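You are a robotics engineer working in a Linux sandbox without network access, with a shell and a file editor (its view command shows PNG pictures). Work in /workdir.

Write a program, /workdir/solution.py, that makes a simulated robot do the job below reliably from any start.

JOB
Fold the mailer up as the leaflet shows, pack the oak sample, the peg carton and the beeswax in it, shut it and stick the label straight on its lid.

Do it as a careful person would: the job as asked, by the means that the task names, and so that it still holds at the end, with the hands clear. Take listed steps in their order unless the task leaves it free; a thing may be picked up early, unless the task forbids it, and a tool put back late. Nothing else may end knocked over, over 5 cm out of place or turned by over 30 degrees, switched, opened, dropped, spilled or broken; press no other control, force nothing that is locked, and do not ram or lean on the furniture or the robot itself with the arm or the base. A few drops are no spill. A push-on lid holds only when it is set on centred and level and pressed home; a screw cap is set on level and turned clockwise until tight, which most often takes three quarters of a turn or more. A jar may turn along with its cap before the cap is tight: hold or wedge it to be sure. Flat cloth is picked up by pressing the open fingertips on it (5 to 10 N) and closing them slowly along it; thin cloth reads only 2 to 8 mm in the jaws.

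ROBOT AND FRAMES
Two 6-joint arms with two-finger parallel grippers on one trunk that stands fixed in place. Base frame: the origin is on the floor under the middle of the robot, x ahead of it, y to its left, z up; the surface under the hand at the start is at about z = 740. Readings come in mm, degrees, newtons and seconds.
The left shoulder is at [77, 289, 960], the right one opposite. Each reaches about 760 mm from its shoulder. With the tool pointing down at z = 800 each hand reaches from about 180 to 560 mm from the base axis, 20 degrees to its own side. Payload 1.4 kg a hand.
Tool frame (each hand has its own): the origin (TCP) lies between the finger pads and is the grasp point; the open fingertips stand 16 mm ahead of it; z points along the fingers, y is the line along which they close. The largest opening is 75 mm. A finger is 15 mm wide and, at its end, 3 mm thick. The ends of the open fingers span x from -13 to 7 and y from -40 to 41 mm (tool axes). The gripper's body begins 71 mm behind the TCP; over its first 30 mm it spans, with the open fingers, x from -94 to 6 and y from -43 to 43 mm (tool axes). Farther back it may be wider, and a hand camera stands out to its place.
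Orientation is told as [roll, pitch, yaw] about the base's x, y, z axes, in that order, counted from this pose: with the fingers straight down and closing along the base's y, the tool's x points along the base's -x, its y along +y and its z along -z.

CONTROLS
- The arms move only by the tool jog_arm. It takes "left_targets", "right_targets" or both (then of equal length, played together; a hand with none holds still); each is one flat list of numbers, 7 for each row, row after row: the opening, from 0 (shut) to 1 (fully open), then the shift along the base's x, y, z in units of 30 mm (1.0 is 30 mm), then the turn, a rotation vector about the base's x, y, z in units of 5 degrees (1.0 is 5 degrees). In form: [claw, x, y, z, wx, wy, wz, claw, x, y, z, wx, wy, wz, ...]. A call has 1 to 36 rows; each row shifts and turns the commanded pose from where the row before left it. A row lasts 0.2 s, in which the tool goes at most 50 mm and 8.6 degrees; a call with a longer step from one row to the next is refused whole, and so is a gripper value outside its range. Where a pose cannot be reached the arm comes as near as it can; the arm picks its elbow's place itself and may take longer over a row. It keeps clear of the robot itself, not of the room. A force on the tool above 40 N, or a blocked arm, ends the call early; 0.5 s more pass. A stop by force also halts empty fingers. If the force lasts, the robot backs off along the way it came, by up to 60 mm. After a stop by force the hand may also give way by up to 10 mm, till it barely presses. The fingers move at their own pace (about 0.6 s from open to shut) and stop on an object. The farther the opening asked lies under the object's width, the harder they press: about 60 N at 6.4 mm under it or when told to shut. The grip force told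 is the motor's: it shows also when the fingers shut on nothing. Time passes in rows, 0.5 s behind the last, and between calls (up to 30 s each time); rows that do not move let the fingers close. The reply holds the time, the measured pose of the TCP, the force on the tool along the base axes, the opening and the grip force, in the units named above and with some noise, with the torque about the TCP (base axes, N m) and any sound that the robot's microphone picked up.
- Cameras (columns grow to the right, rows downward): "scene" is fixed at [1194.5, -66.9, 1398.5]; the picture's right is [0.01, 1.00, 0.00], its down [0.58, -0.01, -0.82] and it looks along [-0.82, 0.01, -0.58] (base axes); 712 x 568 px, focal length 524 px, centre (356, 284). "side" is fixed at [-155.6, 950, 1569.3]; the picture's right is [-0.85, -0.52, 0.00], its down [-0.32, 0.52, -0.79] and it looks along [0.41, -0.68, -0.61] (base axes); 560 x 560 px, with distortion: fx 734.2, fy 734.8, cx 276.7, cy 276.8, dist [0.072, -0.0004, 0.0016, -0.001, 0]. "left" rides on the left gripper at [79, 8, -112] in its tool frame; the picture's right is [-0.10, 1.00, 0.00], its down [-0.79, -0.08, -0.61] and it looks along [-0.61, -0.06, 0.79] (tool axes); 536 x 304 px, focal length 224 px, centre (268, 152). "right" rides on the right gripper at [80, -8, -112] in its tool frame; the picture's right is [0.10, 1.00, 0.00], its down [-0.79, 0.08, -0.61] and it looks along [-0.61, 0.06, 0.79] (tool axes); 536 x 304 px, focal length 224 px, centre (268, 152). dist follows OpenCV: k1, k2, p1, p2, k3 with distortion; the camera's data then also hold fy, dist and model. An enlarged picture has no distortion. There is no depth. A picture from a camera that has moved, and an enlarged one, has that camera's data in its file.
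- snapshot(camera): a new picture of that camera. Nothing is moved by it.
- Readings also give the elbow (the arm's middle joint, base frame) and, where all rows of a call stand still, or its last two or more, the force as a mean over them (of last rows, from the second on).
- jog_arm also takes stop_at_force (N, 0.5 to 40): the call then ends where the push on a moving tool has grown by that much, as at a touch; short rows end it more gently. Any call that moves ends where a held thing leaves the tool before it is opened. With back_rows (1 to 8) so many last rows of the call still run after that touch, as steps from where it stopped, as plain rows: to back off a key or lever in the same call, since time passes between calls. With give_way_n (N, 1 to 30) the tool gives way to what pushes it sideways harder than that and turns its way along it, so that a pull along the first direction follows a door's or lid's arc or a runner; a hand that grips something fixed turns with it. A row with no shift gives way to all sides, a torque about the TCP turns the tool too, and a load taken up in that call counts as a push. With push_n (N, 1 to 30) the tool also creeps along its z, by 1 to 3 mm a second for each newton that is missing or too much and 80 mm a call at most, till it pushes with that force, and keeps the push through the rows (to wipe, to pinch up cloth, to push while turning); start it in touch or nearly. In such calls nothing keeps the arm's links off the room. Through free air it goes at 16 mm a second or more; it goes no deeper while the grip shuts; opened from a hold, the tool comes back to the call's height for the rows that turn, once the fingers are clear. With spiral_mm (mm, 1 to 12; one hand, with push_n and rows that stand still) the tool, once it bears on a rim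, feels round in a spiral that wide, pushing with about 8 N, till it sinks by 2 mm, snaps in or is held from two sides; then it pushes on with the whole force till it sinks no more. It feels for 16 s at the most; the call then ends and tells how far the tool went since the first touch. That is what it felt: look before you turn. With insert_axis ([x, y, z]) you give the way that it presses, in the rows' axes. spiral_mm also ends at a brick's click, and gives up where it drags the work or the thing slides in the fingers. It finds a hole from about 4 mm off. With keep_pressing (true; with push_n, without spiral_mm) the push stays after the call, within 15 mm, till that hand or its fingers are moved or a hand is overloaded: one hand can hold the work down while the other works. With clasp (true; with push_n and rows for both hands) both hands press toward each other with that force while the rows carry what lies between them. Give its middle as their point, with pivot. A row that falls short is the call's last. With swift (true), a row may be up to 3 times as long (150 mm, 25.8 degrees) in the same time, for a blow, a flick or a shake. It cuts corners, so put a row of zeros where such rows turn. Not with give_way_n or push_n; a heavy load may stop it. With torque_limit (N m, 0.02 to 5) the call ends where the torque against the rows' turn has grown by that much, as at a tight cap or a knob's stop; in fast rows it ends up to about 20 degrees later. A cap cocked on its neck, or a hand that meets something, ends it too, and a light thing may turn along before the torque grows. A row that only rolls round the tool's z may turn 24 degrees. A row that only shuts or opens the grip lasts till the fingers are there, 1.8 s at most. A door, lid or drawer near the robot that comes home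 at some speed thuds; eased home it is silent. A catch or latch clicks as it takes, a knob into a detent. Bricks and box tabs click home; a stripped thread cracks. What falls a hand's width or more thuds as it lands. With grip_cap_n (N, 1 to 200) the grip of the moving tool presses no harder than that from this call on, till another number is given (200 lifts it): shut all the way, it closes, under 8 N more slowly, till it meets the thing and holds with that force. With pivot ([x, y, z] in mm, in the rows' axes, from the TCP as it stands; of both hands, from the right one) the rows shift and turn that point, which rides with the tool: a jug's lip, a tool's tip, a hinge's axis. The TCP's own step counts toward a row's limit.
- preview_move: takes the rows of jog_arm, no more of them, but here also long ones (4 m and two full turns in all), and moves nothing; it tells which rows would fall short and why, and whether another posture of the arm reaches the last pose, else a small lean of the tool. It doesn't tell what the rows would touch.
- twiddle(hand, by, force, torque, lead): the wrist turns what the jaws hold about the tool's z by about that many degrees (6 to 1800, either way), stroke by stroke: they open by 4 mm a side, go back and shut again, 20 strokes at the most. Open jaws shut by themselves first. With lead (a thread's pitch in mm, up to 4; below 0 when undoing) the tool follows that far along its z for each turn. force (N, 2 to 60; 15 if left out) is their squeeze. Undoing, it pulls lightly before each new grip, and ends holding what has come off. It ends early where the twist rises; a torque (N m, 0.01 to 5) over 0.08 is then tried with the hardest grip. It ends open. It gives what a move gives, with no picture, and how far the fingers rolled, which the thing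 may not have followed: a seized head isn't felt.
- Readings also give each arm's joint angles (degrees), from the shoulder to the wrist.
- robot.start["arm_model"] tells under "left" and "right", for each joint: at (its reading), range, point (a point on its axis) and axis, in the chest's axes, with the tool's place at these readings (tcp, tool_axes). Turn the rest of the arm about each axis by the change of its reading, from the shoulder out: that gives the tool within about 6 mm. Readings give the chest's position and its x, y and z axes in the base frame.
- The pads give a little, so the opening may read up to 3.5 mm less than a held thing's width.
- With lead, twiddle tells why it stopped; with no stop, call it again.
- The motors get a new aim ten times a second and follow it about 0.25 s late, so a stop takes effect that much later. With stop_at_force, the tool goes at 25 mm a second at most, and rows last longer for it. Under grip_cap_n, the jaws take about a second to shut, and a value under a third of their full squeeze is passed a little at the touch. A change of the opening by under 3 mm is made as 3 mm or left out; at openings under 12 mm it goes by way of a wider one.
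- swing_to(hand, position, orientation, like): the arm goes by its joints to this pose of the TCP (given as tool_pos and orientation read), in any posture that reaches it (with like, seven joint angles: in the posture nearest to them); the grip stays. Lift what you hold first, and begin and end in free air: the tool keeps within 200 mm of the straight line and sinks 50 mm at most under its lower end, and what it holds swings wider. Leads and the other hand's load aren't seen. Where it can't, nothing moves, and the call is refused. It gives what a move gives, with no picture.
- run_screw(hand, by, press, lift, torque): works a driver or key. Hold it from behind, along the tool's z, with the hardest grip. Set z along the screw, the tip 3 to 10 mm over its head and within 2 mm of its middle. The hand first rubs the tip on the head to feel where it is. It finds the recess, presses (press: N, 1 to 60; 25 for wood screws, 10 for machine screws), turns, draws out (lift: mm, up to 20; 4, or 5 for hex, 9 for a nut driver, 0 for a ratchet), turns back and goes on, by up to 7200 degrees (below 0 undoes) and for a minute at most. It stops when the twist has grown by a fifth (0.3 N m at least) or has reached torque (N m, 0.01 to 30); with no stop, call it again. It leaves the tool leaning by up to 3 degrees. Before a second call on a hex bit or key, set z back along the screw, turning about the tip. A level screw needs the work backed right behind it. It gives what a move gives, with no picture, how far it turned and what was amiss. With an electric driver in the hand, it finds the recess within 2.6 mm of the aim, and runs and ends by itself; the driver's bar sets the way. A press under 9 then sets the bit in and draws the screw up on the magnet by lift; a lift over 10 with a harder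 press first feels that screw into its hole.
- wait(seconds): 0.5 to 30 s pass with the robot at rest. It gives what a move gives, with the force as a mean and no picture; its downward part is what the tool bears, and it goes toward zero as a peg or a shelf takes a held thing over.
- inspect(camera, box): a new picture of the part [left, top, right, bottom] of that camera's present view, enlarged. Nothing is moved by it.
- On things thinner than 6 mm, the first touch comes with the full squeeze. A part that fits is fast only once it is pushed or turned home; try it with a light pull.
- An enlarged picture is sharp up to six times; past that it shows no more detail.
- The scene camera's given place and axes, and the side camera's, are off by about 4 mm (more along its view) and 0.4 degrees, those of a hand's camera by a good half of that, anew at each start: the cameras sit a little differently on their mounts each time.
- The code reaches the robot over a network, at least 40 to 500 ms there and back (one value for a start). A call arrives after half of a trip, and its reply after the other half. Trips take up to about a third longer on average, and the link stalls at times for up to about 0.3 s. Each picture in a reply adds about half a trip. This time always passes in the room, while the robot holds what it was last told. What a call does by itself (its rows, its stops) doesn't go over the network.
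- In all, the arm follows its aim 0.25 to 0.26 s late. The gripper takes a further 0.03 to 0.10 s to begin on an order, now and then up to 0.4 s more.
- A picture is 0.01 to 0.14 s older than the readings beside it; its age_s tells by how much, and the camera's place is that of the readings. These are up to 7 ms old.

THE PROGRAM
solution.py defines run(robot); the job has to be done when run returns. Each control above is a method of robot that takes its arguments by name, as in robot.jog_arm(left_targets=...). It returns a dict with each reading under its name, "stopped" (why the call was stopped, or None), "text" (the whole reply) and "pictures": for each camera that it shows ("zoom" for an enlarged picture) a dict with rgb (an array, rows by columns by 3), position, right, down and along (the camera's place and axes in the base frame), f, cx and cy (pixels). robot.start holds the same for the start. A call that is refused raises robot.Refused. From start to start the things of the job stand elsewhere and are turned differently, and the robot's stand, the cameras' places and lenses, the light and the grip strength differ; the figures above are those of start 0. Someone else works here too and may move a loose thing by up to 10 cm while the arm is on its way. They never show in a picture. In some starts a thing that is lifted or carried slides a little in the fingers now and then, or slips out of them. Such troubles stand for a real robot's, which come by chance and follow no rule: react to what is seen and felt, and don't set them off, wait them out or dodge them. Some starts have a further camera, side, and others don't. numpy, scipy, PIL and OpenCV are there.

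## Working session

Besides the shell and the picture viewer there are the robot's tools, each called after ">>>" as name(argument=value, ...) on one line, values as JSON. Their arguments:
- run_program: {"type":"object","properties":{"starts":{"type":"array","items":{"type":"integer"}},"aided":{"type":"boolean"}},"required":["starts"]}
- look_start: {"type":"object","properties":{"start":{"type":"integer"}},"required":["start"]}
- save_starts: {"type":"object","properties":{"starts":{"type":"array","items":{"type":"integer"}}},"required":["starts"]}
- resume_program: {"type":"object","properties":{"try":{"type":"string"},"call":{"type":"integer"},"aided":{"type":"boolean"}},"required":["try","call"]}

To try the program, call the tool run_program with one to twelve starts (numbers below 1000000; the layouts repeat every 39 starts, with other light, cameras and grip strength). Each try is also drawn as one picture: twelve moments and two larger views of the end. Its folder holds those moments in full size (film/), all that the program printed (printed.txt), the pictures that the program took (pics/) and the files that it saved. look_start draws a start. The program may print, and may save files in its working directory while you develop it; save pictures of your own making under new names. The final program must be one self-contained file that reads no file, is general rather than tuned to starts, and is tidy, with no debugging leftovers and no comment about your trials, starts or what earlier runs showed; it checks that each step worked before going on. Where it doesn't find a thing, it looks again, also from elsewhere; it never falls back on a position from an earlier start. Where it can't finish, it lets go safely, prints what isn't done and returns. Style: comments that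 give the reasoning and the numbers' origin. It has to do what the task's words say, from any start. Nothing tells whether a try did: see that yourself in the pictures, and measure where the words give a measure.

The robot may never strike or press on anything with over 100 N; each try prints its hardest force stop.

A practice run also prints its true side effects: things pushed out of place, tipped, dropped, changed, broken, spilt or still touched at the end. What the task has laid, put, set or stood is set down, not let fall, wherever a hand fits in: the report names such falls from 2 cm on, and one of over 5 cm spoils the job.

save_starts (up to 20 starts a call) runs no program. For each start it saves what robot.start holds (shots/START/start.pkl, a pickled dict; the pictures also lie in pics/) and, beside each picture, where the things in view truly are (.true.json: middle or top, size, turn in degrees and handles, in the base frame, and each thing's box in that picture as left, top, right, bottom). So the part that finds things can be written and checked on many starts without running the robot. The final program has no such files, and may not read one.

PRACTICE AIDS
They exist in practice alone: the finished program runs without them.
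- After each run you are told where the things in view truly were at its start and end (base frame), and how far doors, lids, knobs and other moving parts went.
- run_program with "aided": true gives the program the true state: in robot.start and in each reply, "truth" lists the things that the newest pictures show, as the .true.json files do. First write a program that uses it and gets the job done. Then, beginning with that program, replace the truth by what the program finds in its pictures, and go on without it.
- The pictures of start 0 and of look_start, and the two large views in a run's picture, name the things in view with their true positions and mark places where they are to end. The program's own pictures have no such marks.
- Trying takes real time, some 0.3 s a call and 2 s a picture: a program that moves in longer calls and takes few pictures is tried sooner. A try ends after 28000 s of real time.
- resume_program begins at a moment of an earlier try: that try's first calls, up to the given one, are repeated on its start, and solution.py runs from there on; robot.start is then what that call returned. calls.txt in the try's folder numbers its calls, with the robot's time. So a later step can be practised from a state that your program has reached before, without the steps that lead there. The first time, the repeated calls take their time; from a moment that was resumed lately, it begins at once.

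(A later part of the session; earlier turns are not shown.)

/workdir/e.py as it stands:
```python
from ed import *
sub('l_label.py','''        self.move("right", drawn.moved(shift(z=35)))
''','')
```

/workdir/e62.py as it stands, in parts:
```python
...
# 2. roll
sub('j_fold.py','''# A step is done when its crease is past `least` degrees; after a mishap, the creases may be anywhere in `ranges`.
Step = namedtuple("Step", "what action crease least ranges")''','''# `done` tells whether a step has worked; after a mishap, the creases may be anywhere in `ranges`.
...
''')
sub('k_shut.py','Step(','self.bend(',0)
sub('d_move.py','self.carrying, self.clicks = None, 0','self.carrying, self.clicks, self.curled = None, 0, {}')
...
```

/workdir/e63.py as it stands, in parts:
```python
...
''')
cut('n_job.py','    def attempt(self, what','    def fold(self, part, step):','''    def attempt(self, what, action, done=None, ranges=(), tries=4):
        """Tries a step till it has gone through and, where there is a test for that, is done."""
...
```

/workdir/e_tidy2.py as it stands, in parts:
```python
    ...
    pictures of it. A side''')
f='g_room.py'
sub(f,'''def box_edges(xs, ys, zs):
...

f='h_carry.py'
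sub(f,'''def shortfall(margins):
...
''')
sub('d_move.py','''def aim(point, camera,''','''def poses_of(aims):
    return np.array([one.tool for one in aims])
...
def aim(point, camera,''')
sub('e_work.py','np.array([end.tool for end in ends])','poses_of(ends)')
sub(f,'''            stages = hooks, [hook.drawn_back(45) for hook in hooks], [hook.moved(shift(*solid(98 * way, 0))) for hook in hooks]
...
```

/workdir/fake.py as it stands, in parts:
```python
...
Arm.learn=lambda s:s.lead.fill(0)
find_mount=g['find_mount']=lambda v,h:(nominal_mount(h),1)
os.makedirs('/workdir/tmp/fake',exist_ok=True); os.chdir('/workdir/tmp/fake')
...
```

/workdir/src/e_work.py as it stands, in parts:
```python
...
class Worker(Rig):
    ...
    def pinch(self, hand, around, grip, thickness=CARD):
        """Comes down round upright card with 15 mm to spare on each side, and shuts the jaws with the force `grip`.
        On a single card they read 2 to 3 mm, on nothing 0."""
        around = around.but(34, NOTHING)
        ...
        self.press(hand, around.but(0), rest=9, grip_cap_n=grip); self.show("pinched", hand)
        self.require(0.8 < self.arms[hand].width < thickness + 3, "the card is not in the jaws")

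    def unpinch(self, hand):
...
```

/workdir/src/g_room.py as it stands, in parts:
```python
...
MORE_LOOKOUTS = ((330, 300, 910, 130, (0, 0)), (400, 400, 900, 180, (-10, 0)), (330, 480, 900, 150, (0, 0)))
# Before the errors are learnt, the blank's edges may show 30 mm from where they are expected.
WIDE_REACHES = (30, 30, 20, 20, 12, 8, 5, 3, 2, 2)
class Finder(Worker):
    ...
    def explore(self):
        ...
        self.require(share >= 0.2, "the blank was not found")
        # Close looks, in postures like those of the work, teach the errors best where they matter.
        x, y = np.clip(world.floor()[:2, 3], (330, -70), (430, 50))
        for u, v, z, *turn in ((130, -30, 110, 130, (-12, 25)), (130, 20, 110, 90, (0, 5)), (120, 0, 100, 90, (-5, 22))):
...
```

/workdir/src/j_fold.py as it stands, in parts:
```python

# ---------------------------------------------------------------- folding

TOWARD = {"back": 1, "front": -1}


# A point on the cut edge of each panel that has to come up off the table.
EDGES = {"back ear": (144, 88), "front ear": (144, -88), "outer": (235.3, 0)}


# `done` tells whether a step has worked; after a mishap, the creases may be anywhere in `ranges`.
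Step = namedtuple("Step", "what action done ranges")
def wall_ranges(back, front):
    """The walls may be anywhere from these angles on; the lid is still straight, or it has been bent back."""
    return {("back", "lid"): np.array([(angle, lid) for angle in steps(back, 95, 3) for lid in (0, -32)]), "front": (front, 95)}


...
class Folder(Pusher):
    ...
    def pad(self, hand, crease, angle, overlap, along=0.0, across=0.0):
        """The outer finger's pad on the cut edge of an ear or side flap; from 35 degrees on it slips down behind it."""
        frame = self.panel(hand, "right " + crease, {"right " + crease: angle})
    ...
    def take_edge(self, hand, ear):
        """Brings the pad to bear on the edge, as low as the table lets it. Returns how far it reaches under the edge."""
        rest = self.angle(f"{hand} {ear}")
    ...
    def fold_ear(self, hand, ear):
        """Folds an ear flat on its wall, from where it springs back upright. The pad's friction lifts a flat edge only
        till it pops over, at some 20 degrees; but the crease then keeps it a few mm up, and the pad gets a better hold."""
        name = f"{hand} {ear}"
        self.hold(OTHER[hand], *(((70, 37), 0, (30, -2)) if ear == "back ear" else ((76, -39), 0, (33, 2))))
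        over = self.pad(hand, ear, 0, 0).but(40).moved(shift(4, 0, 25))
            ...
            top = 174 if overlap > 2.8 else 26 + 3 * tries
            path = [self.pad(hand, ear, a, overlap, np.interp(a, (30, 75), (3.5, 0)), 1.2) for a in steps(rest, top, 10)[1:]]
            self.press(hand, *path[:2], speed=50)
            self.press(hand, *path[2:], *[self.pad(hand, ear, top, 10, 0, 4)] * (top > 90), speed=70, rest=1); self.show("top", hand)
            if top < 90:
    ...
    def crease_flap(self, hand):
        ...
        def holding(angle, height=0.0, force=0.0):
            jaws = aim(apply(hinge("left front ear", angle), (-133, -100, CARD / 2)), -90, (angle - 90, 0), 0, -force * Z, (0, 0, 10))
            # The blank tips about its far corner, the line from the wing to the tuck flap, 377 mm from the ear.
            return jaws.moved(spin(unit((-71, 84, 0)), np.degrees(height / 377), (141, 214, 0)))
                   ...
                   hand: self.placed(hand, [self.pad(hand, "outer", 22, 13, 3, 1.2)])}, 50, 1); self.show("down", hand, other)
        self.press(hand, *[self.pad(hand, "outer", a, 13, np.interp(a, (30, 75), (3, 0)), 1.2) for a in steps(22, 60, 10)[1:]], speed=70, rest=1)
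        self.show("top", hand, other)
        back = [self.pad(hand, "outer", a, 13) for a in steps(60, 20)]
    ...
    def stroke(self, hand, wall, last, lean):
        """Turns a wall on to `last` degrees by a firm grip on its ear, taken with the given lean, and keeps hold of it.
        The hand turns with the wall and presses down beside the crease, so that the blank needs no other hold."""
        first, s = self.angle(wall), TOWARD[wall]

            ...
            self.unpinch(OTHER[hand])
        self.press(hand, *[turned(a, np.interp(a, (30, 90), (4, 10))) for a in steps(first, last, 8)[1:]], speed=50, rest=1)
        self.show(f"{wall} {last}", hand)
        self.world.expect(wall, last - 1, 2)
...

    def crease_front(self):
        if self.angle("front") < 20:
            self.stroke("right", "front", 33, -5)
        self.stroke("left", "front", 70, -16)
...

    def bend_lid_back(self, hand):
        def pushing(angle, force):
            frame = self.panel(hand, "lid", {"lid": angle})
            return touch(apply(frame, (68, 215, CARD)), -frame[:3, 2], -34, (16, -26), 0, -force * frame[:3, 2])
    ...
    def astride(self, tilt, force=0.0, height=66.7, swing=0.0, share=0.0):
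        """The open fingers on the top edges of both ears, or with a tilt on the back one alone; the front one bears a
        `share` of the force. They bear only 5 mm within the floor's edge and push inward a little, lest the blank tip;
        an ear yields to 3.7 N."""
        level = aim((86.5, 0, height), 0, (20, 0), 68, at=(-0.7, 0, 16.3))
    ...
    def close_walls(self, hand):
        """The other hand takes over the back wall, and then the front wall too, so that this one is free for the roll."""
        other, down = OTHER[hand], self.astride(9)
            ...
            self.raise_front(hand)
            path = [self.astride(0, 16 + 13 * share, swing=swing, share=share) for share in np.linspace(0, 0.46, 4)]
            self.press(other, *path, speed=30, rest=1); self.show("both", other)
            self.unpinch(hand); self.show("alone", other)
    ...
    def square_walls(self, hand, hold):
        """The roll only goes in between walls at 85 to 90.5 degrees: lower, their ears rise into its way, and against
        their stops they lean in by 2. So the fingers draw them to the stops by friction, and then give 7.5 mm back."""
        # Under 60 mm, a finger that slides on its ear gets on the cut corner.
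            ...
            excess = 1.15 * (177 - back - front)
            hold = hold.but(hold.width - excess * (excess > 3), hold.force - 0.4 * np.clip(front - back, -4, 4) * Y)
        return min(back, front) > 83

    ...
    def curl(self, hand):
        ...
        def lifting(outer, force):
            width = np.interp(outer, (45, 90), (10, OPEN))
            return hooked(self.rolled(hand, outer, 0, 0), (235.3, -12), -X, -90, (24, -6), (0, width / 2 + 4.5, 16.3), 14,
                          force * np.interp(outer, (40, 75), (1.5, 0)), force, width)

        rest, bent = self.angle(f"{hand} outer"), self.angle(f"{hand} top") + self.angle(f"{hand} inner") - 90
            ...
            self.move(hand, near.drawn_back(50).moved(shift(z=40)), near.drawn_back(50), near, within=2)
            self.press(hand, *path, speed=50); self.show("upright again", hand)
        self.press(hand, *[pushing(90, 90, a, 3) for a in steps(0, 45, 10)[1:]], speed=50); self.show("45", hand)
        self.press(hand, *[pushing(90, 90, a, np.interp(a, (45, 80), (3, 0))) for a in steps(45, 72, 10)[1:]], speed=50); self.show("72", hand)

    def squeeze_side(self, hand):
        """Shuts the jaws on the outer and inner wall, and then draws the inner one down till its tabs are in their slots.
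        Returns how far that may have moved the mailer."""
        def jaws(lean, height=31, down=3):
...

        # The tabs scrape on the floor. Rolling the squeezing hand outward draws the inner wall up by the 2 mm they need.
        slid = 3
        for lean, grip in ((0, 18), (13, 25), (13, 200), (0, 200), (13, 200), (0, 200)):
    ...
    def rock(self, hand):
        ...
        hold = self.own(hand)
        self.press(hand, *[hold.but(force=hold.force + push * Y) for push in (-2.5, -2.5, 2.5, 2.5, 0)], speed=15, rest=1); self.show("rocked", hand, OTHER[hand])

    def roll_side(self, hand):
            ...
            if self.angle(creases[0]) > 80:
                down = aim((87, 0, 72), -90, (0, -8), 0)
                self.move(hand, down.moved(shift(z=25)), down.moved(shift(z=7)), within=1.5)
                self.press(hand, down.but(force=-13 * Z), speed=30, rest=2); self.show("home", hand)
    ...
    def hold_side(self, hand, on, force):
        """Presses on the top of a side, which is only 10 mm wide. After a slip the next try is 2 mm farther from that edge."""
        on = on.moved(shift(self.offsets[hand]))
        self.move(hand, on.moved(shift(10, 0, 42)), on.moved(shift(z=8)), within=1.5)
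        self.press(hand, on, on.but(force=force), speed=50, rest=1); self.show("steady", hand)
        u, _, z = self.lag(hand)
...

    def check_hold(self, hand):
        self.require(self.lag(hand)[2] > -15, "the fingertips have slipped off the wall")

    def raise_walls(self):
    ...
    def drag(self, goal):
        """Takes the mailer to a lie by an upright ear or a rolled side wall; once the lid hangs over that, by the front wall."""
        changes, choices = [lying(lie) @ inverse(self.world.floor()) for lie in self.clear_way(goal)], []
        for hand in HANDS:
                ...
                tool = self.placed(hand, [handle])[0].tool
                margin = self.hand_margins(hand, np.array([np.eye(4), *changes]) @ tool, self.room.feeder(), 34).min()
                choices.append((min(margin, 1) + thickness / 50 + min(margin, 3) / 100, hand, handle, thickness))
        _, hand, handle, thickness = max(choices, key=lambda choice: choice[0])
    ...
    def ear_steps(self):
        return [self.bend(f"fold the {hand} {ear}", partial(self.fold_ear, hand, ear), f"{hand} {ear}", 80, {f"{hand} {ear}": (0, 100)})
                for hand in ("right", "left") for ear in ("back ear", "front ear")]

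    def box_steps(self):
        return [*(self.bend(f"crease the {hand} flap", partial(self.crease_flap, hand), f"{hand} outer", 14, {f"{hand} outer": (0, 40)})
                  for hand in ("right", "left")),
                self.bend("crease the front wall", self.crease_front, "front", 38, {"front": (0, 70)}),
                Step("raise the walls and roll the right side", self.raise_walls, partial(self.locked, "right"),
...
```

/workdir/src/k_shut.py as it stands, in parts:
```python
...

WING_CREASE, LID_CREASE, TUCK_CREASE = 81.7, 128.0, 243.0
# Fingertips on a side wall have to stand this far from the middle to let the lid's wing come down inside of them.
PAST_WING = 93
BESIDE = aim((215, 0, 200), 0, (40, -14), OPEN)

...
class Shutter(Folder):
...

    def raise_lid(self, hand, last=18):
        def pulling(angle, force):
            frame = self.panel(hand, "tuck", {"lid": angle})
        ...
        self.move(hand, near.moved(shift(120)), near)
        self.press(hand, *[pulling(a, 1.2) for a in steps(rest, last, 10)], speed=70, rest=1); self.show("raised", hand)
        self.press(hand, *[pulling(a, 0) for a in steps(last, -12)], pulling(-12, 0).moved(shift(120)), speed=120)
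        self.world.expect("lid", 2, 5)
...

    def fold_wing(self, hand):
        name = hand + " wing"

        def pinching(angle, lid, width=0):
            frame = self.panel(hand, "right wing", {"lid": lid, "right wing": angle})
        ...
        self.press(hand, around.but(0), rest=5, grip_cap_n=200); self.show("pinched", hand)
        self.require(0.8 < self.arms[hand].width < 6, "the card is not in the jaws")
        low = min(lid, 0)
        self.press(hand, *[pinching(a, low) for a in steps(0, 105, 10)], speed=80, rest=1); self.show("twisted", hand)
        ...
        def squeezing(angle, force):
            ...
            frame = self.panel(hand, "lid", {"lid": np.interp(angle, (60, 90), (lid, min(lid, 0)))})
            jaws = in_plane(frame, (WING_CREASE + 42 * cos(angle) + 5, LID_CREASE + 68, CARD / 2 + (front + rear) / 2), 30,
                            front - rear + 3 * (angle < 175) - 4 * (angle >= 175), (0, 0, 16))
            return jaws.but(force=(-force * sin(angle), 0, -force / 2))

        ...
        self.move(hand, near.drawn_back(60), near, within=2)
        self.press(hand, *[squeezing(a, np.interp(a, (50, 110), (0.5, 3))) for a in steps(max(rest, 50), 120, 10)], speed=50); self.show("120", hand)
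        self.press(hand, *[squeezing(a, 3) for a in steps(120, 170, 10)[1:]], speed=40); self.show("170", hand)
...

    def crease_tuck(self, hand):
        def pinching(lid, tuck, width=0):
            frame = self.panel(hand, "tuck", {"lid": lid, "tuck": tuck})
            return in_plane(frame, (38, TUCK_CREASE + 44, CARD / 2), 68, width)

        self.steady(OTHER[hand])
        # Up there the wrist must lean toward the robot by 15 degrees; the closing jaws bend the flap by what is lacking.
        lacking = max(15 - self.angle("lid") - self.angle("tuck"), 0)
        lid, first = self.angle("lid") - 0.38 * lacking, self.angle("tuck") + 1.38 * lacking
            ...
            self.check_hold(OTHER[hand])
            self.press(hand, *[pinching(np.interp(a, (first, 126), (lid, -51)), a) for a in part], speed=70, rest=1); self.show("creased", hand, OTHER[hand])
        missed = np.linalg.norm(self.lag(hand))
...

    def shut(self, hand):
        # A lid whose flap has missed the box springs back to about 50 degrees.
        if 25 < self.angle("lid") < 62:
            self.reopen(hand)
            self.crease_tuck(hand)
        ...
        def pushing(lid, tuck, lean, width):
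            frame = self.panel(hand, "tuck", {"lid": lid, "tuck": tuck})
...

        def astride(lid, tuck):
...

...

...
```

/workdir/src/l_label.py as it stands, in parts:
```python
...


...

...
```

```bash
cd /workdir; cat > e_tidy3.py <<'EOF'
from ed import *
f='j_fold.py'
sub(f,'''# ---------------------------------------------------------------- folding

TOWARD = {"back": 1, "front": -1}


# A point on the cut edge of each panel that has to come up off the table.
EDGES = {"back ear": (144, 88), "front ear": (144, -88), "outer": (235.3, 0)}


''','''# ---------------------------------------------------------------- folding the box
# Places on the card come from the blank's outline. A hand's bearing and lean are those at which its joints stay in
# range and its wide fingers clear the card and the other hand. A crease yields to about 1.25 N mm for each mm of its
# length; over their levers, that gives the forces. Expected angles follow from the spring-back, 0.55 (bend - 8).

TOWARD = {"back": 1, "front": -1}
# A point on the cut edge of each panel that has to come up off the table.
EDGES = {"back ear": (144, 88), "front ear": (144, -88), "outer": (235.3, 0)}
''')
sub(f,'''    return {("back", "lid"): np.array([(angle, lid) for angle in steps(back, 95, 3) for lid in (0, -32)]), "front": (front, 95)}
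''','''    states = [(angle, lid) for angle in steps(back, 95, 3) for lid in (0, -32)]
    return {("back", "lid"): np.array(states), "front": (front, 95)}
''')
sub(f,'''        """The outer finger's pad on the cut edge of an ear or side flap; from 35 degrees on it slips down behind it."""''',
'''        """The outer finger's pad on the cut edge of an ear or side flap; from 35 degrees on it slips behind it."""''')
sub(f,'''        """Brings the pad to bear on the edge, as low as the table lets it. Returns how far it reaches under the edge."""''',
'''        """Brings the pad to bear on the edge, as low as the table lets it. Returns the crease's angle, and how far
        the pad reaches under the edge. 3.5 N give it enough friction; at twice that it would pop over at once."""''')
sub(f,'''        """Folds an ear flat on its wall, from where it springs back upright. The pad's friction lifts a flat edge only
        till it pops over, at some 20 degrees; but the crease then keeps it a few mm up, and the pad gets a better hold."""
''','''        """Folds an ear flat on its wall, from where it springs back upright. The pad's friction lifts a flat edge only
        till it pops over, at some 20 degrees; but the crease then keeps it a few mm up, and the pad gets a better hold.
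        The other hand holds the floor down in line with the push, or the blank would turn about it."""
''')
sub(f,'''            path = [self.pad(hand, ear, a, overlap, np.interp(a, (30, 75), (3.5, 0)), 1.2) for a in steps(rest, top, 10)[1:]]
''','''            path = [self.pad(hand, ear, a, overlap, np.interp(a, (30, 75), (3.5, 0)), 1.2)
                    for a in steps(rest, top, 10)[1:]]
''')
sub(f,'''            jaws = aim(apply(hinge("left front ear", angle), (-133, -100, CARD / 2)), -90, (angle - 90, 0), 0, -force * Z, (0, 0, 10))
''','''            corner = apply(hinge("left front ear", angle), (-133, -100, CARD / 2))
            jaws = aim(corner, -90, (angle - 90, 0), 0, -force * Z, (0, 0, 10))
''')
sub(f,'''        self.press(hand, *[self.pad(hand, "outer", a, 13, np.interp(a, (30, 75), (3, 0)), 1.2) for a in steps(22, 60, 10)[1:]], speed=70, rest=1)
''','''        up = [self.pad(hand, "outer", a, 13, np.interp(a, (30, 75), (3, 0)), 1.2) for a in steps(22, 60, 10)[1:]]
        self.press(hand, *up, speed=70, rest=1)
''')
sub(f,'''        """Turns a wall on to `last` degrees by a firm grip on its ear, taken with the given lean, and keeps hold of it.
        The hand turns with the wall and presses down beside the crease, so that the blank needs no other hold."""''',
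'''        """Turns a wall on to `last` degrees by a firm grip on its ear, taken with the given lean, and keeps hold of it.
        The hand turns with the wall and presses down beside the crease, so that the blank needs no other hold. The
        wrist follows for only some 35 degrees, so the hands take turns."""''')
sub(f,'''        self.press(hand, *[turned(a, np.interp(a, (30, 90), (4, 10))) for a in steps(first, last, 8)[1:]], speed=50, rest=1)
''','''        self.press(hand, *[turned(a, np.interp(a, (30, 90), (4, 10))) for a in steps(first, last, 8)[1:]], rest=1)
''')
sub(f,'''    def crease_front(self):
''','''    def crease_front(self):
        """Takes the front wall upright once, so that it rests half way up and one hand can raise it later."""
''')
sub(f,'''    def bend_lid_back(self, hand):
''','''    def bend_lid_back(self, hand):
        """A straight lid would stand in the hands' way once the back wall is upright; so it is bent outward."""
''')
sub(f,'''        `share` of the force. They bear only 5 mm within the floor's edge and push inward a little, lest the blank tip;
        an ear yields to 3.7 N."""''','''        `share` of the force. They bear only 5 mm within the floor's edge and push inward a little, lest the blank tip;
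        an ear yields to 3.7 N."""''')
sub(f,'''        """The other hand takes over the back wall, and then the front wall too, so that this one is free for the roll."""''',
'''        """The other hand takes over the back wall and then the front wall, so that this one is free for the roll."""''')
sub(f,'''            path = [self.astride(0, 16 + 13 * share, swing=swing, share=share) for share in np.linspace(0, 0.46, 4)]
''','''            path = [self.astride(0, 16 + 13 * share, swing=swing, share=share) for share in np.linspace(0, 0.46, 4)]
''')
sub(f,'''        """The roll only goes in between walls at 85 to 90.5 degrees: lower, their ears rise into its way, and against
        their stops they lean in by 2. So the fingers draw them to the stops by friction, and then give 7.5 mm back."""''',
'''        """The roll only goes in between walls at 85 to 90.5 degrees: lower, their ears rise into its way, and against
        their stops they lean in by 2. So the fingers draw them to the stops by friction, and then give 7.5 mm back."""''')
sub(f,'''            hold = hold.but(hold.width - excess * (excess > 3), hold.force - 0.4 * np.clip(front - back, -4, 4) * Y)
''','''            hold = hold.but(hold.width - excess * (excess > 3), hold.force - 0.4 * np.clip(front - back, -4, 4) * Y)
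''')
sub(f,'''            return hooked(self.rolled(hand, outer, 0, 0), (235.3, -12), -X, -90, (24, -6), (0, width / 2 + 4.5, 16.3), 14,
                          force * np.interp(outer, (40, 75), (1.5, 0)), force, width)
''','''            return hooked(self.rolled(hand, outer, 0, 0), (235.3, -12), -X, -90, (24, -6), (0, width / 2 + 4.5, 16.3),
                          14, force * np.interp(outer, (40, 75), (1.5, 0)), force, width)
''')
sub(f,'''            self.press(hand, *path, speed=50); self.show("upright again", hand)
        self.press(hand, *[pushing(90, 90, a, 3) for a in steps(0, 45, 10)[1:]], speed=50); self.show("45", hand)
        self.press(hand, *[pushing(90, 90, a, np.interp(a, (45, 80), (3, 0))) for a in steps(45, 72, 10)[1:]], speed=50); self.show("72", hand)
''','''            self.press(hand, *path); self.show("upright again", hand)
        self.press(hand, *[pushing(90, 90, a, 3) for a in steps(0, 45, 10)[1:]]); self.show("45", hand)
        self.press(hand, *[pushing(90, 90, a, np.interp(a, (45, 80), (3, 0))) for a in steps(45, 72, 10)[1:]]); self.show("72", hand)
''')
sub(f,'''        """Shuts the jaws on the outer and inner wall, and then draws the inner one down till its tabs are in their slots.
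        Returns how far that may have moved the mailer."""''','''        """Shuts the jaws on the outer and inner wall, and then draws the inner one down till its tabs are in their
        slots. Both walls with the ears between them are 10 mm thick. Returns how far the mailer may have moved."""''')
sub(f'{f}','''        # The tabs scrape on the floor. Rolling the squeezing hand outward draws the inner wall up by the 2 mm they need.
''','''        # The tabs scrape on the floor. Rolling the squeezing hand outward lifts the inner wall by the 2 mm they need.
''')
sub(f,'''        self.press(hand, *[hold.but(force=hold.force + push * Y) for push in (-2.5, -2.5, 2.5, 2.5, 0)], speed=15, rest=1); self.show("rocked", hand, OTHER[hand])
''','''        sways = [hold.but(force=hold.force + push * Y) for push in (-2.5, -2.5, 2.5, 2.5, 0)]
        self.press(hand, *sways, speed=15, rest=1); self.show("rocked", hand, OTHER[hand])
''')
sub(f,'''                down = aim((87, 0, 72), -90, (0, -8), 0)
''','''                # A push on the wall's top, 72 mm up, sends the tabs home.
                down = aim((87, 0, 72), -90, (0, -8), 0)
''')
sub(f,'''        """Presses on the top of a side, which is only 10 mm wide. After a slip the next try is 2 mm farther from that edge."""''',
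'''        """Presses on the top of a side, which is only 10 mm wide. After a slip, the next try is 2 mm off that edge."""''')
sub(f,'''        self.press(hand, on, on.but(force=force), speed=50, rest=1)''','''        self.press(hand, on, on.but(force=force), rest=1)''')
sub(f,'''    def check_hold(self, hand):
''','''    def check_hold(self, hand):
        """Fingertips that press with 20 N sink by 30 mm once nothing bears them."""
''')
sub(f,'''        """Takes the mailer to a lie by an upright ear or a rolled side wall; once the lid hangs over that, by the front wall."""
''','''        """Takes the mailer to a lie by an upright ear or a rolled side wall, or by the front wall once the lid hangs
        over the sides. Of the handles that are in reach all the way, the stiffest is taken."""
''')
sub(f,'''                margin = self.hand_margins(hand, np.array([np.eye(4), *changes]) @ tool, self.room.feeder(), 34).min()
''','''                margin = self.hand_margins(hand, np.array([np.eye(4), *changes]) @ tool, self.room.feeder(), 34).min()
''')
sub(f,'''        return [self.bend(f"fold the {hand} {ear}", partial(self.fold_ear, hand, ear), f"{hand} {ear}", 80, {f"{hand} {ear}": (0, 100)})
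                for hand in ("right", "left") for ear in ("back ear", "front ear")]
''','''        return [self.bend(f"fold the {hand} {ear}", partial(self.fold_ear, hand, ear), f"{hand} {ear}", 80,
                          {f"{hand} {ear}": (0, 100)})
                for hand in ("right", "left") for ear in ("back ear", "front ear")]
''')
sub(f,'''        return [*(self.bend(f"crease the {hand} flap", partial(self.crease_flap, hand), f"{hand} outer", 14, {f"{hand} outer": (0, 40)})
                  for hand in ("right", "left")),
''','''        return [*(self.bend(f"crease the {hand} flap", partial(self.crease_flap, hand), f"{hand} outer", 14,
                            {f"{hand} outer": (0, 40)}) for hand in ("right", "left")),
''')

f='k_shut.py'
sub(f,'''WING_CREASE, LID_CREASE''','''# Where the lid's creases lie in the flat blank.
WING_CREASE, LID_CREASE''')
sub(f,'''BESIDE = aim''','''# From here a hand's camera shows the upright lid with its wing and flap.
BESIDE = aim''')
sub(f,'''    def raise_lid(self, hand, last=18):
''','''    def raise_lid(self, hand):
        """Pulls the lid, which was bent outward, 18 degrees past upright; it springs back to about upright."""
''')
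sub(f,'steps(rest, last, 10)], speed=70, rest=1); self.show("raised"','steps(rest, 18, 10)], speed=70, rest=1); self.show("raised"')
sub(f,'steps(last, -12)]','steps(18, -12)]')
sub(f,'''    def fold_wing(self, hand):
''','''    def fold_wing(self, hand):
        """A wing has to rest square to the lid to enter the box, so it is folded flat. The wrist can twist it by only
        105 degrees, which leaves it at 53; from there the jaws squeeze it against the lid."""
''')
sub(f,'''        self.require(0.8 < self.arms[hand].width < 6, "the card is not in the jaws")
''','''        self.check_pinch(hand)
''',0)
sub('e_work.py','''        self.require(0.8 < self.arms[hand].width < thickness + 3, "the card is not in the jaws")
''','''        self.check_pinch(hand, thickness)

    def check_pinch(self, hand, thickness=CARD):
        """On a single card the jaws read 2 to 3 mm, on nothing 0."""
        self.require(0.8 < self.arms[hand].width < thickness + 3, "the card is not in the jaws")
''')
sub('e_work.py','''with the force `grip`.
        On a single card they read 2 to 3 mm, on nothing 0."""''','''with the force `grip`."""''')
sub(f,'''            jaws = in_plane(frame, (WING_CREASE + 42 * cos(angle) + 5, LID_CREASE + 68, CARD / 2 + (front + rear) / 2), 30,
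                            front - rear + 3 * (angle < 175) - 4 * (angle >= 175), (0, 0, 16))
''','''            middle = WING_CREASE + 42 * cos(angle) + 5, LID_CREASE + 68, CARD / 2 + (front + rear) / 2
            jaws = in_plane(frame, middle, 30, front - rear + (3 if angle < 175 else -4), (0, 0, 16))
''')
sub(f,'''        self.press(hand, *[squeezing(a, np.interp(a, (50, 110), (0.5, 3))) for a in steps(max(rest, 50), 120, 10)], speed=50)''',
'''        self.press(hand, *[squeezing(a, np.interp(a, (50, 110), (0.5, 3))) for a in steps(max(rest, 50), 120, 10)])''')
sub(f,'''    def crease_tuck(self, hand):
''','''    def crease_tuck(self, hand):
        """Bends the flap by 126 degrees, so that it rests at 64. The lid is bent outward meanwhile, since the wrist
        could not follow the flap that far on an upright lid."""
''')
sub(f,'''        # Up there the wrist must lean toward the robot by 15 degrees; the closing jaws bend the flap by what is lacking.
''','''        # Up there the wrist must lean toward the robot by 15 degrees; the closing jaws bend the flap by what it lacks.
''')
sub(f,'''            self.press(hand, *[pinching(np.interp(a, (first, 126), (lid, -51)), a) for a in part], speed=70, rest=1)''',
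'''            self.press(hand, *[pinching(np.interp(a, (first, 126), (lid, -51)), a) for a in part], speed=70, rest=1)''')
sub(f,'''    def shut(self, hand):
''','''    def shut(self, hand):
        """Draws the lid down by its flap, folds the flap under between both fingertips so that it enters the box, and
        presses the lid home. There is no latch: the friction of the wings and the flap holds it."""
''')
sub(f,'''            return against("tuck", frame, (20, TUCK_CREASE + 38), 0, (22, -lean), width, 1).but(force=force(lid, tuck))
''','''            return against("tuck", frame, (20, TUCK_CREASE + 38), 0, (22, -lean), width, 1).but(force=force(lid, tuck))
''')
sub(f,'''            return aim((front + rear) / 2, 0, (22, -np.degrees(np.arctan2(span[2], span[1]))), np.linalg.norm(span),
''','''            return aim((front + rear) / 2, 0, (22, -np.degrees(np.arctan2(span[2], span[1]))), np.linalg.norm(span),
''')
sub(f,'''            return aim(apply(frame, (25, TUCK_CREASE - 30, 1)), 0, (22, -lean), width, force * frame[:3, 2], (7, -width / 2, 16.3))
''','''            return aim(apply(frame, (25, TUCK_CREASE - 30, 1)), 0, (22, -lean), width, force * frame[:3, 2],
                       (7, -width / 2, 16.3))
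''')
sub(f,'''        path = [pushing(np.interp(a, knots, lids), a, *blend(a, knots, (22, 18, 12), (75, 75, 50))) for a in steps(knots[0], 97, 3)]
''','''        path = [pushing(np.interp(a, knots, lids), a, *blend(a, knots, (22, 18, 12), (75, 75, 50)))
                for a in steps(knots[0], 97, 3)]
''')
sub(f,'''                     [astride(a, 118) for a in steps(max(47, lid), 56, 4)], [astride(a, 117) for a in steps(56, 66, 4)]):
''','''                     [astride(a, 118) for a in steps(max(47, lid), 56, 4)],
                     [astride(a, 117) for a in steps(56, 66, 4)]):
''')
sub(f,'''        self.press(hand, *[pressing(a, 6, np.interp(a, (66, 90), (3, 7))) for a in steps(70, 91, 6)], speed=40, rest=1)''',
'''        self.press(hand, *[pressing(a, 6, np.interp(a, (66, 90), (3, 7))) for a in steps(70, 91, 6)], speed=40, rest=1)''')
cut(f,'''                *(self.bend(f"fold the {hand} wing"''',None,'''                *(self.bend(f"fold the {hand} wing", partial(self.fold_wing, hand), f"{hand} wing", 80,
                            {**lid, f"{hand} wing": (0, 110)}) for hand in ("right", "left")),
                # The cameras see the creased flap edge on, so this step checks itself, by the jaws and the hand's lag.
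                Step("crease the tuck flap", partial(self.crease_tuck, "left"), None,
                     {**lid, ("tuck",): np.array([[0], [15], [35], [50], [64]])}),
                self.bend("shut the lid", partial(self.shut, "left"), "lid", 85, {"lid": (-30, 92), "tuck": (30, 125)})]
''')

f='l_label.py'
sub(f,'''RIM_HOLDS = [aim((89, 27, 73), -59, (22, 8), force=(-3, 0, -16)), aim((89, 20, 73), -75, (28, 14), force=(-3, 0, -16)),
             aim((88, 0, 73), -90, (25, 8), force=(-3, 0, -16))]
''','''# Ways to hold the shut box by a side wall's top.
RIM_HOLDS = [aim((u, v, 73), camera, lean, force=(-3, 0, -16))
             for u, v, camera, lean in ((89, 27, -59, (22, 8)), (89, 20, -75, (28, 14)), (88, 0, -90, (25, 8)))]
''')
sub(f,'''    """The jaws round the label's near end, in its frame. They come in `slant` degrees off its length, with either
    `side` up, and the label is bent up by `tilt` about a line `free` mm from the grip."""''','''    """The jaws 13 mm within the label's near end, in its frame. They come in `slant` degrees off its length, with
    either `side` up, and the label is bent up by `tilt` about a line `free` mm from the grip. Letting `free` grow
    peels it off, and letting it shrink rolls it on, without ever pushing along the paper."""''')
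sub(f,'''    return label_jaws(slant, side, tilt, 16, width).moved(shift(*edge + (width / 2 - behind) * np.array([0, sin(tilt), cos(tilt)])))
''','''    up = np.array([0, sin(tilt), cos(tilt)])
    return label_jaws(slant, side, tilt, 16, width).moved(shift(*edge + (width / 2 - behind) * up))
''')
sub(f,'''def laying(slant, side, tilt, turn, free, width=0.0, back=0.0):
''','''def laying(slant, side, tilt, turn, free, width=0.0, back=0.0):
    """The same jaws over the lid, in the mailer's frame."""
''')
sub(f,'''def leaving(*plan):
''','''def leaving(*plan):
    """The jaws opened round the label's tail, and then drawn back from it."""
''')
sub(f,'''    return [touch((-10, 36 * cos(turn), 72), -Z, camera, (22, 8 * cos(turn)), force=-13 * Z) for camera in (-130, -90, 0)]
''','''    return [touch((-10, 36 * cos(turn), 72), -Z, camera, (22, 8 * cos(turn)), force=-13 * Z)
            for camera in (-130, -90, 0)]
''')
cut(f,'''        """The grip's slant and side, the tilts''','''        self.say('label plan\'''','''        """The grip's slant and side, the tilts at the feeder and on the lid, and the label's turn on the lid. One grip
        has to serve at both places. The label lies straight either way round; the half turn is the second choice."""
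        feeder, box = self.room.feeder()[:1], [(self.world.floor(), (-95, -61, 0), (95, 61, 60))]
        grips = [(slant, side) for slant in np.arange(-75, 76, 7.5) for side in (1, -1)]
        tilts = np.array([30, 40, 45, 50, 55, 60, 66])

        def costs(frame, boxes, poses):
            aims = [[one.moved(frame) for one in poses(*grip, tilt)] for grip in grips for tilt in tilts]
            margins = []
            for stage in [*zip(*aims), [raised_to(way[-1], TABLE + LABEL_WAY) for way in aims]]:
                tools, widths = poses_of(stage), widths_of(stage)
                margins += [self.hand_margins("right", tools, boxes, widths),
                            (hand_points(tools, widths)[0][..., 2].min(1) - TABLE) / 12]
            return shortfall(np.min(margins, 0)).reshape(-1, len(tilts))

        take = 0.004 * np.abs(tilts - 57) + costs(self.room.label.frame(), feeder, lambda *grip: [
            under_edge(*grip, 0, 7), under_edge(*grip, 0, 7).drawn_back(35),
            label_jaws(*grip, 16), label_jaws(*grip, 90)])
        plans = []
        for turn in (0, 180):
            lay = 0.006 * np.abs(tilts - 45) + costs(self.world.floor(), feeder + box, lambda *grip: [
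                *leaving(*grip, turn), laying(*grip, turn, 87)])
            for k, (slant, side) in enumerate(grips):
                gap = self.best_hold(label_holds(turn), leaving(slant, side, tilts[lay[k].argmin()], turn))[1]
                cost = take[k].min() + lay[k].min() + shortfall(gap / 30) + 0.002 * abs(slant) + turn / 1000
                plans.append((cost, slant, side, tilts[take[k].argmin()], tilts[lay[k].argmin()], turn))
''')
sub(f,'np.array([over.tool for over in overs])','poses_of(overs)')
sub(f,'''[(np.array([one.tool for one in aims]), np.array([one.width for one in aims])) for aims in both]''','''[(poses_of(aims), widths_of(aims)) for aims in both]''')
sub(f,'''    def hold_lid(self, holds, clear_of):
''','''    def hold_lid(self, holds, clear_of):
        """The left hand keeps the light box from following the right one."""
''')
sub(f,'''        self.push(30, 1, right=[under_edge(slant, side, tilt, raised).moved(frame) for raised in steps(0, tilt, 12)])
''','''        self.push(30, 1, right=[under_edge(slant, side, tilt, raised).moved(frame) for raised in steps(0, tilt, 12)])
''')
sub(f,'''        self.require(self.squeeze() > 1.18 * empty or self.arms["right"].width > 0.15, "the label is not in the jaws")
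''','''        self.require(self.squeeze() > 1.18 * empty or self.arms["right"].width > 0.15, "the label is not in the jaws")
''')
sub(f,'''        path = [touch(apply(LABEL_SPOT, (side * 32 * (-1) ** k, lane, 0)), -Z, -90, (20, 0), 0, (side * (-1) ** k, 0, -4))
                for k, lane in enumerate(lanes) for side in (-1, 1)]
''','''        path = [touch(apply(LABEL_SPOT, (32 * side, lane, 0)), -Z, -90, (20, 0), 0, (side, 0, -4))
                for k, lane in enumerate(lanes) for side in (-(-1) ** k, (-1) ** k)]
''')
sub(f,'''    def check_label(self):
''','''    def check_label(self):
        """Seeks the label on the lid, and holds its edges against the box's."""
''')
sub(f,'''        self.require(self.spot(label, self.toned([self.view(hand) for hand in HANDS]), 50), "the label is not on the lid")
''','''        views = self.toned([self.view(hand) for hand in HANDS])
        self.require(self.spot(label, views, 50), "the label is not on the lid")
''')

f='m_plan.py'
sub(f,'''    """Goes through the moves without the robot, with the mailer at the origin, and notes where hands and card get to."""''',
'''    """Goes through the moves without the robot, with the mailer at the origin, and notes where hands and card get
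    to. All goes well here: hands are where they should be, and tabs click at once."""''')
sub(f,'''            ends = {hand: paths[hand][min(k, len(paths[hand]) - 1)] if hand in paths else arm.aim for hand, arm in self.arms.items()}
            count = int(max(np.abs(between(self.arms[hand].aim.tool, ends[hand].tool) / (30, 30, 30, 15, 15, 15)).max() for hand in paths)) + 1
            self.moments += [{hand: arm.aim.toward(ends[hand], (i + 1) / count) for hand, arm in self.arms.items() if hand not in self.aside}
                             for i in range(count)]
''','''            now = {hand: arm.aim for hand, arm in self.arms.items() if hand not in self.aside}
            ends = {**now, **{hand: path[min(k, len(path) - 1)] for hand, path in paths.items()}}
            changes = [between(now[hand].tool, ends[hand].tool) / (30, 30, 30, 15, 15, 15) for hand in paths]
            count = int(np.abs(changes).max()) + 1
            self.moments += [{hand: now[hand].toward(ends[hand], (i + 1) / count) for hand in now} for i in range(count)]
''')
sub(f,'''    def survey(self, *_, **options):
        return 1
''','''    def survey(self, *_, **options):
        pass
''')
sub(f,'''    """What a rehearsal needs, wherever the mailer lies."""''','''    """The room that a rehearsal needs, wherever the mailer lies: each hand's poses, the 40 moments at which the arms
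    are nearest to each other, and the lowest points that hands and card sweep."""''')
sub(f,'''            return [(tools[keep, k], np.array([moments[i][hand].width for i in keep])) for k, hand in enumerate(hands)]
''','''            return [(tools[keep, k], widths_of([moments[i][hand] for i in keep])) for k, hand in enumerate(hands)]
''')
sub(f,'''            return underside(np.vstack([hand_points(*distinct([hand], moments)[0])[0].reshape(-1, 3) for hand in HANDS]))
''','''            points = [hand_points(*distinct([hand], moments)[0])[0].reshape(-1, 3) for hand in HANDS]
            return underside(np.vstack(points))
''')
sub(f,'''        lie = shift(390) @ spin(Z, -90)
''','''        lie = shift(*MIDDLE_LIE[:2]) @ spin(Z, MIDDLE_LIE[2])
''')
sub(f,'''# ---------------------------------------------------------------- choosing where to fold

''','''# ---------------------------------------------------------------- choosing where to fold

# The middle of both arms' reach, with the lid away from the robot.
MIDDLE_LIE = np.array([390.0, 0, -90])


''')
sub(f,'''                     np.concatenate([arm_margins(world, room, hand, lie @ self.poses[hand][0]).min(1) for hand in HANDS])]
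''','''                     np.ravel([arm_margins(world, room, hand, lie @ self.poses[hand][0]).min(1) for hand in HANDS])]
''')
sub(f,'''    rehearsal, scripts = Rehearsal(rig), {}
    for part, moves in (("ears", rehearsal.ear_steps()), ("box", rehearsal.box_steps()), ("lid", rehearsal.lid_steps())):
''','''    """A script for each of the three parts of the folding."""
    rehearsal, scripts = Rehearsal(rig), {}
    parts = {"ears": rehearsal.ear_steps(), "box": rehearsal.box_steps(), "lid": rehearsal.lid_steps()}
    for part, moves in parts.items():
''')
EOF
python3 e_tidy3.py && echo ok
```

```text
ok
```

```bash
cd /workdir; cat > e_tidy4.py <<'EOF'
from ed import *
f='n_job.py'
sub(f,'''    def cost(self, parts, lie):
''','''    """The job itself. The arms' reach is tight, so the mailer is brought to where a rehearsal finds most room."""

    def cost(self, parts, lie):
''')
cut(f,'''            return self.cost(parts, lie) + 1e-6''','''        return found.x''','''            return self.cost(parts, lie) + 1e-6 * np.sum(((lie - MIDDLE_LIE) * (3, 1, 4)) ** 2)

        tried = sorted((np.array([x, y, yaw]) for x in (340, 370, 400) for y in range(-150, 151, 50)
                        for yaw in (-125, -110, -95, -80)), key=cost)
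        found = min((minimize(cost, lie, method="Nelder-Mead", options=dict(
            initial_simplex=lie + np.r_[[NOTHING], np.diag([15, 25, 6])], xatol=1, fatol=0.02, maxfev=60))
            for lie in tried[:3]), key=lambda result: result.fun)
''')
sub(f,'''    def choose_lies(self):
''','''    def choose_lies(self):
        """Ears and box share one lie, unless two give clearly more room: each move of the mailer is a risk, too."""
''')
cut(f,'''        parts = [apply(lying(self.lie() + share''','''
    def clear_table''','''        way = self.lie() + np.linspace(0.3, 1, 8)[:, None] * self.short_of(self.lies["ears"])
        parts = [apply(lying(lie), EDGE_POINT) for lie in way]
        for part, lie in self.lies.items():
            script = self.scripts[part]
            points = apply(shift(*lie[:2]) @ spin(Z, lie[2]), np.vstack([script.hands, script.card]))
            parts.append(points[points[:, 2] < TABLE + 32])
        # Beside the box, the hand needs room to take a good.
        parts.append(solid(grid(flat(self.lies["lid"]) + 45, 155, 175, 10), 0).reshape(-1, 3))
        return Plan(area(np.vstack(parts)))
''')
sub(f,'''    def clear_table(self):
''','''    def clear_table(self):
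        """Sets aside the goods that lie within 22 mm of that area, which is about what the mailer's lie may be off."""
''')
sub(f,'''        """Brings the mailer to where this part of the job can be done, unless it lies well enough."""''',
'''        """Brings the mailer to where this part of the job can be done, unless it lies well enough. A push is good to
        about 8 mm, and each further one makes it less choosy. Once a panel stands, the mailer is dragged by that."""''')
sub(f,'''    def packed(self, good):
''','''    def packed(self, good):
        """Whether a good's middle is within the walls by about its half width."""
''')
sub(f,'''        self.carry(good, [floor @ shift(z=self.pile(good))''','''        # At 97 mm the good clears the wall by 25; it comes from the side because the lid stands behind.
        self.carry(good, [floor @ shift(z=self.pile(good))''')
sub(f,'''    def withdraw(self):
''','''    def withdraw(self):
        """Lowers a carried good till it touches, opens both hands and takes them clear."""
''')
sub(f,'''                self.push(50, 2, stop_at_force=12, left=[held.moved(shift(z=TABLE + 4 - apply(held.tool, held.at)[2]))])
''','''                self.push(50, 2, stop_at_force=12, left=[held.moved(shift(z=TABLE + 4 - apply(held.tool, held.at)[2]))])
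''')
sub(f,'self.short_of((390, 0, -90))','self.short_of(MIDDLE_LIE)')
sub(f,'''                if done is None or done():
                    return
                self.say('NOT DONE', what)
            except (Hindered, self.robot.Refused) as trouble:
                self.say('TROUBLE', what, trouble)
''','''                return self.require(done is None or done(), "it does not show as done")
            except (Hindered, self.robot.Refused) as trouble:
                print(f"Trying to {what}: {trouble}"); self.say('TROUBLE', what, trouble)
''')
sub(f,'''                *((f"pack the {good.name}", partial(self.pack_surely, k)) for k, good in enumerate(the_goods())),
''','''                *((f"pack the {good.name}", partial(self.pack_surely, k)) for k, good in enumerate(the_goods())),
''')
open('src/x_run.py','w').write('''

def run(robot):
    packer = Packer(robot)
    agenda = packer.agenda()
    for k, (_, step) in enumerate(agenda):
        try:
            step()
        # Whatever has gone wrong, the hands must not be left gripping or pressing.
        except Exception as trouble:
            print(f"Stopped: {trouble}. Not done: {'; '.join(what for what, _ in agenda[k:])}.")
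            packer.withdraw()
            return
    print("The mailer is folded, packed, shut and labelled.")
''')
EOF
python3 e_tidy4.py && sed -i 's/(nominal_mount(h),1)/nominal_mount(h)/' fake.py && python3 final.py && awk 'length($0)>120{print NR": "length($0)": "$0}' tmp/final.py
```

```text
/workdir/tmp/final.py 2919 lines
749: 121:         """The row that takes the command on to a goal; several if that is near a row's limit of 50 mm or 8.6 degrees."""
1249: 121:     return np.vstack([np.linspace(a, b, int(np.linalg.norm(b - a) / 12) + 2)[:-1] for a, b in zip(corners, corners[1:])])
1263: 121:                 (-98, 0, -45), (-56, 0, -27), (-33, 0, -10), (-8.5, 0, 16), (-8.5, 4, 16), (-15, 8, -10), (-60, 28, -62))
1502: 121:         for u, v, z, *turn in ((130, -30, 110, 130, (-12, 25)), (130, 20, 110, 90, (0, 5)), (120, 0, 100, 90, (-5, 22))):
1631: 122:             room = np.minimum(self.room.clearance(solid(track, TABLE + 8), boxes), -self.room.off_table(track) - 30).min()
2630: 121:             self.moments += [{hand: now[hand].toward(ends[hand], (i + 1) / count) for hand in now} for i in range(count)]
```

```bash
cd /workdir; cat > e_tidy5.py <<'EOF'
from ed import *
sub('d_move.py','"""The row that takes the command on to a goal; several if that is near a row\'s limit of 50 mm or 8.6 degrees."""','"""The row that takes the command on to a goal; several, if one would near the limit of 50 mm or 8.6 degrees."""')
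sub('g_room.py','''    return np.vstack([np.linspace(a, b, int(np.linalg.norm(b - a) / 12) + 2)[:-1] for a, b in zip(corners, corners[1:])])''','''    return np.vstack([np.linspace(a, b, int(np.linalg.norm(b - a) / 12) + 2)[:-1]
                      for a, b in zip(corners, corners[1:])])''')
sub('g_room.py','''(-8.5, 4, 16), (-15, 8, -10), (-60, 28, -62))''','''(-8.5, 4, 16), (-15, 8, -10),
                (-60, 28, -62))''')
sub('g_room.py','''        for u, v, z, *turn in ((130, -30, 110, 130, (-12, 25)), (130, 20, 110, 90, (0, 5)), (120, 0, 100, 90, (-5, 22))):
''','''        for u, v, z, *turn in CLOSE_LOOKOUTS:
''')
sub('g_room.py','''        # Close looks, in postures like those of the work, teach the errors best where they matter.
''','')
sub('g_room.py','''# Before the errors are learnt''','''# These count sideways, ahead and up from the mailer: postures like the work's teach the errors where they matter.
CLOSE_LOOKOUTS = ((130, -30, 110, 130, (-12, 25)), (130, 20, 110, 90, (0, 5)), (120, 0, 100, 90, (-5, 22)))
# Before the errors are learnt''')
sub('h_carry.py','''            room = np.minimum(self.room.clearance(solid(track, TABLE + 8), boxes), -self.room.off_table(track) - 30).min()
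''','''            room = np.min([self.room.clearance(solid(track, TABLE + 8), boxes), -self.room.off_table(track) - 30])
''')
sub('m_plan.py','''            self.moments += [{hand: now[hand].toward(ends[hand], (i + 1) / count) for hand in now} for i in range(count)]
''','''            self.moments += [{hand: now[hand].toward(ends[hand], (i + 1) / count) for hand in now}
                             for i in range(count)]
''')
EOF
python3 e_tidy5.py && python3 final.py && awk 'length($0)>120{print NR": "length($0)}' tmp/final.py
# code differences (comments and docstrings left out) against the state before the tidy pass
python3 - <<'EOF'
import ast,glob,re,difflib
def norm(d):
    text=''.join(open(f).read() for f in sorted(glob.glob(d+'/[a-x]_*.py')))
    t=ast.parse(text)
    for n in ast.walk(t):
        if isinstance(n,(ast.FunctionDef,ast.ClassDef,ast.Module)) and ast.get_docstring(n): n.body=n.body[1:] or [ast.Pass()]
    return ast.unparse(t).split('\n')
n=0
for l in difflib.unified_diff(norm('/workdir/bak/src_pre_tidy'),norm('/workdir/src'),n=0,lineterm=''):
    if not l.startswith('@@'): n+=1
print(n,'changed lines')
EOF
export OMP_NUM_THREADS=1; ./mk.sh && V=9 python3 fake.py 9 | cut -c1-160 > tmp/new9.txt; grep -E "TROUBLE|END|Err|FAIL|lies|plan" tmp/new9.txt; cp tmp/fake/log.txt tmp/log_new.txt
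cat bak/src_pre_tidy/[a-z]_*.py > solution.py; sed 's/g\[.find_mount.\]=lambda v,h:nominal_mount(h)/g["find_mount"]=lambda v,h:(nominal_mount(h),1)/' fake.py > fake_old.py; V=9 python3 fake_old.py 9 | cut -c1-160 | grep -E "TROUBLE|END|Err|FAIL|lies|plan"; diff tmp/fake/log.txt tmp/log_new.txt | wc -l; ./mk.sh
```

```text
/workdir/tmp/final.py 2923 lines
207 changed lines
lies {'ears': array([395. ,  43.7, -98.1]), 'box': array([395. ,  43.7, -98.1]), 'lid': array([390. ,   0.5, -90. ])} 0.0032716070602747133 < 35 t=33 gripped
label plan (np.float64(0.008), np.float64(0.0), -1, np.int64(55), np.int64(45), 0) < 540 t=940 label pinched
END 570 1000.6000000000004 cpu 29 wall 28 MB 472 < 
lies {'ears': array([395.6,  44. , -97.8]), 'box': array([395.6,  44. , -97.8]), 'lid': array([390. ,   4.7, -90.1])} 0.0028677563613823728 < 35 t=33 gripped
label plan (np.float64(0.008), np.float64(0.0), -1, np.int64(55), np.int64(45), 0) < 540 t=940 label pinched
END 570 1000.6000000000004 cpu 30 wall 30 MB 472 < 
176
```

```bash
cd /workdir; export OMP_NUM_THREADS=1; cp tmp/fake/log.txt tmp/log_old.txt
./mk.sh; sed -i 's/((lie - MIDDLE_LIE) \* (3, 1, 4))/((lie - (390, 5, -90)) * (3, 1, 4))/' solution.py; V=9 python3 fake.py 9 | cut -c1-160 | grep -E "TROUBLE|END|Err|FAIL"; diff tmp/fake/log.txt tmp/log_old.txt | cut -c1-200; ./mk.sh; grep -c MIDDLE_LIE solution.py
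```

```text
END 570 1000.6000000000004 cpu 25 wall 24 MB 472 < 
242c242
< END 570 1000.6000000000004 cpu 25 wall 24 MB 472
---
> END 570 1000.6000000000004 cpu 30 wall 30 MB 472
4
```

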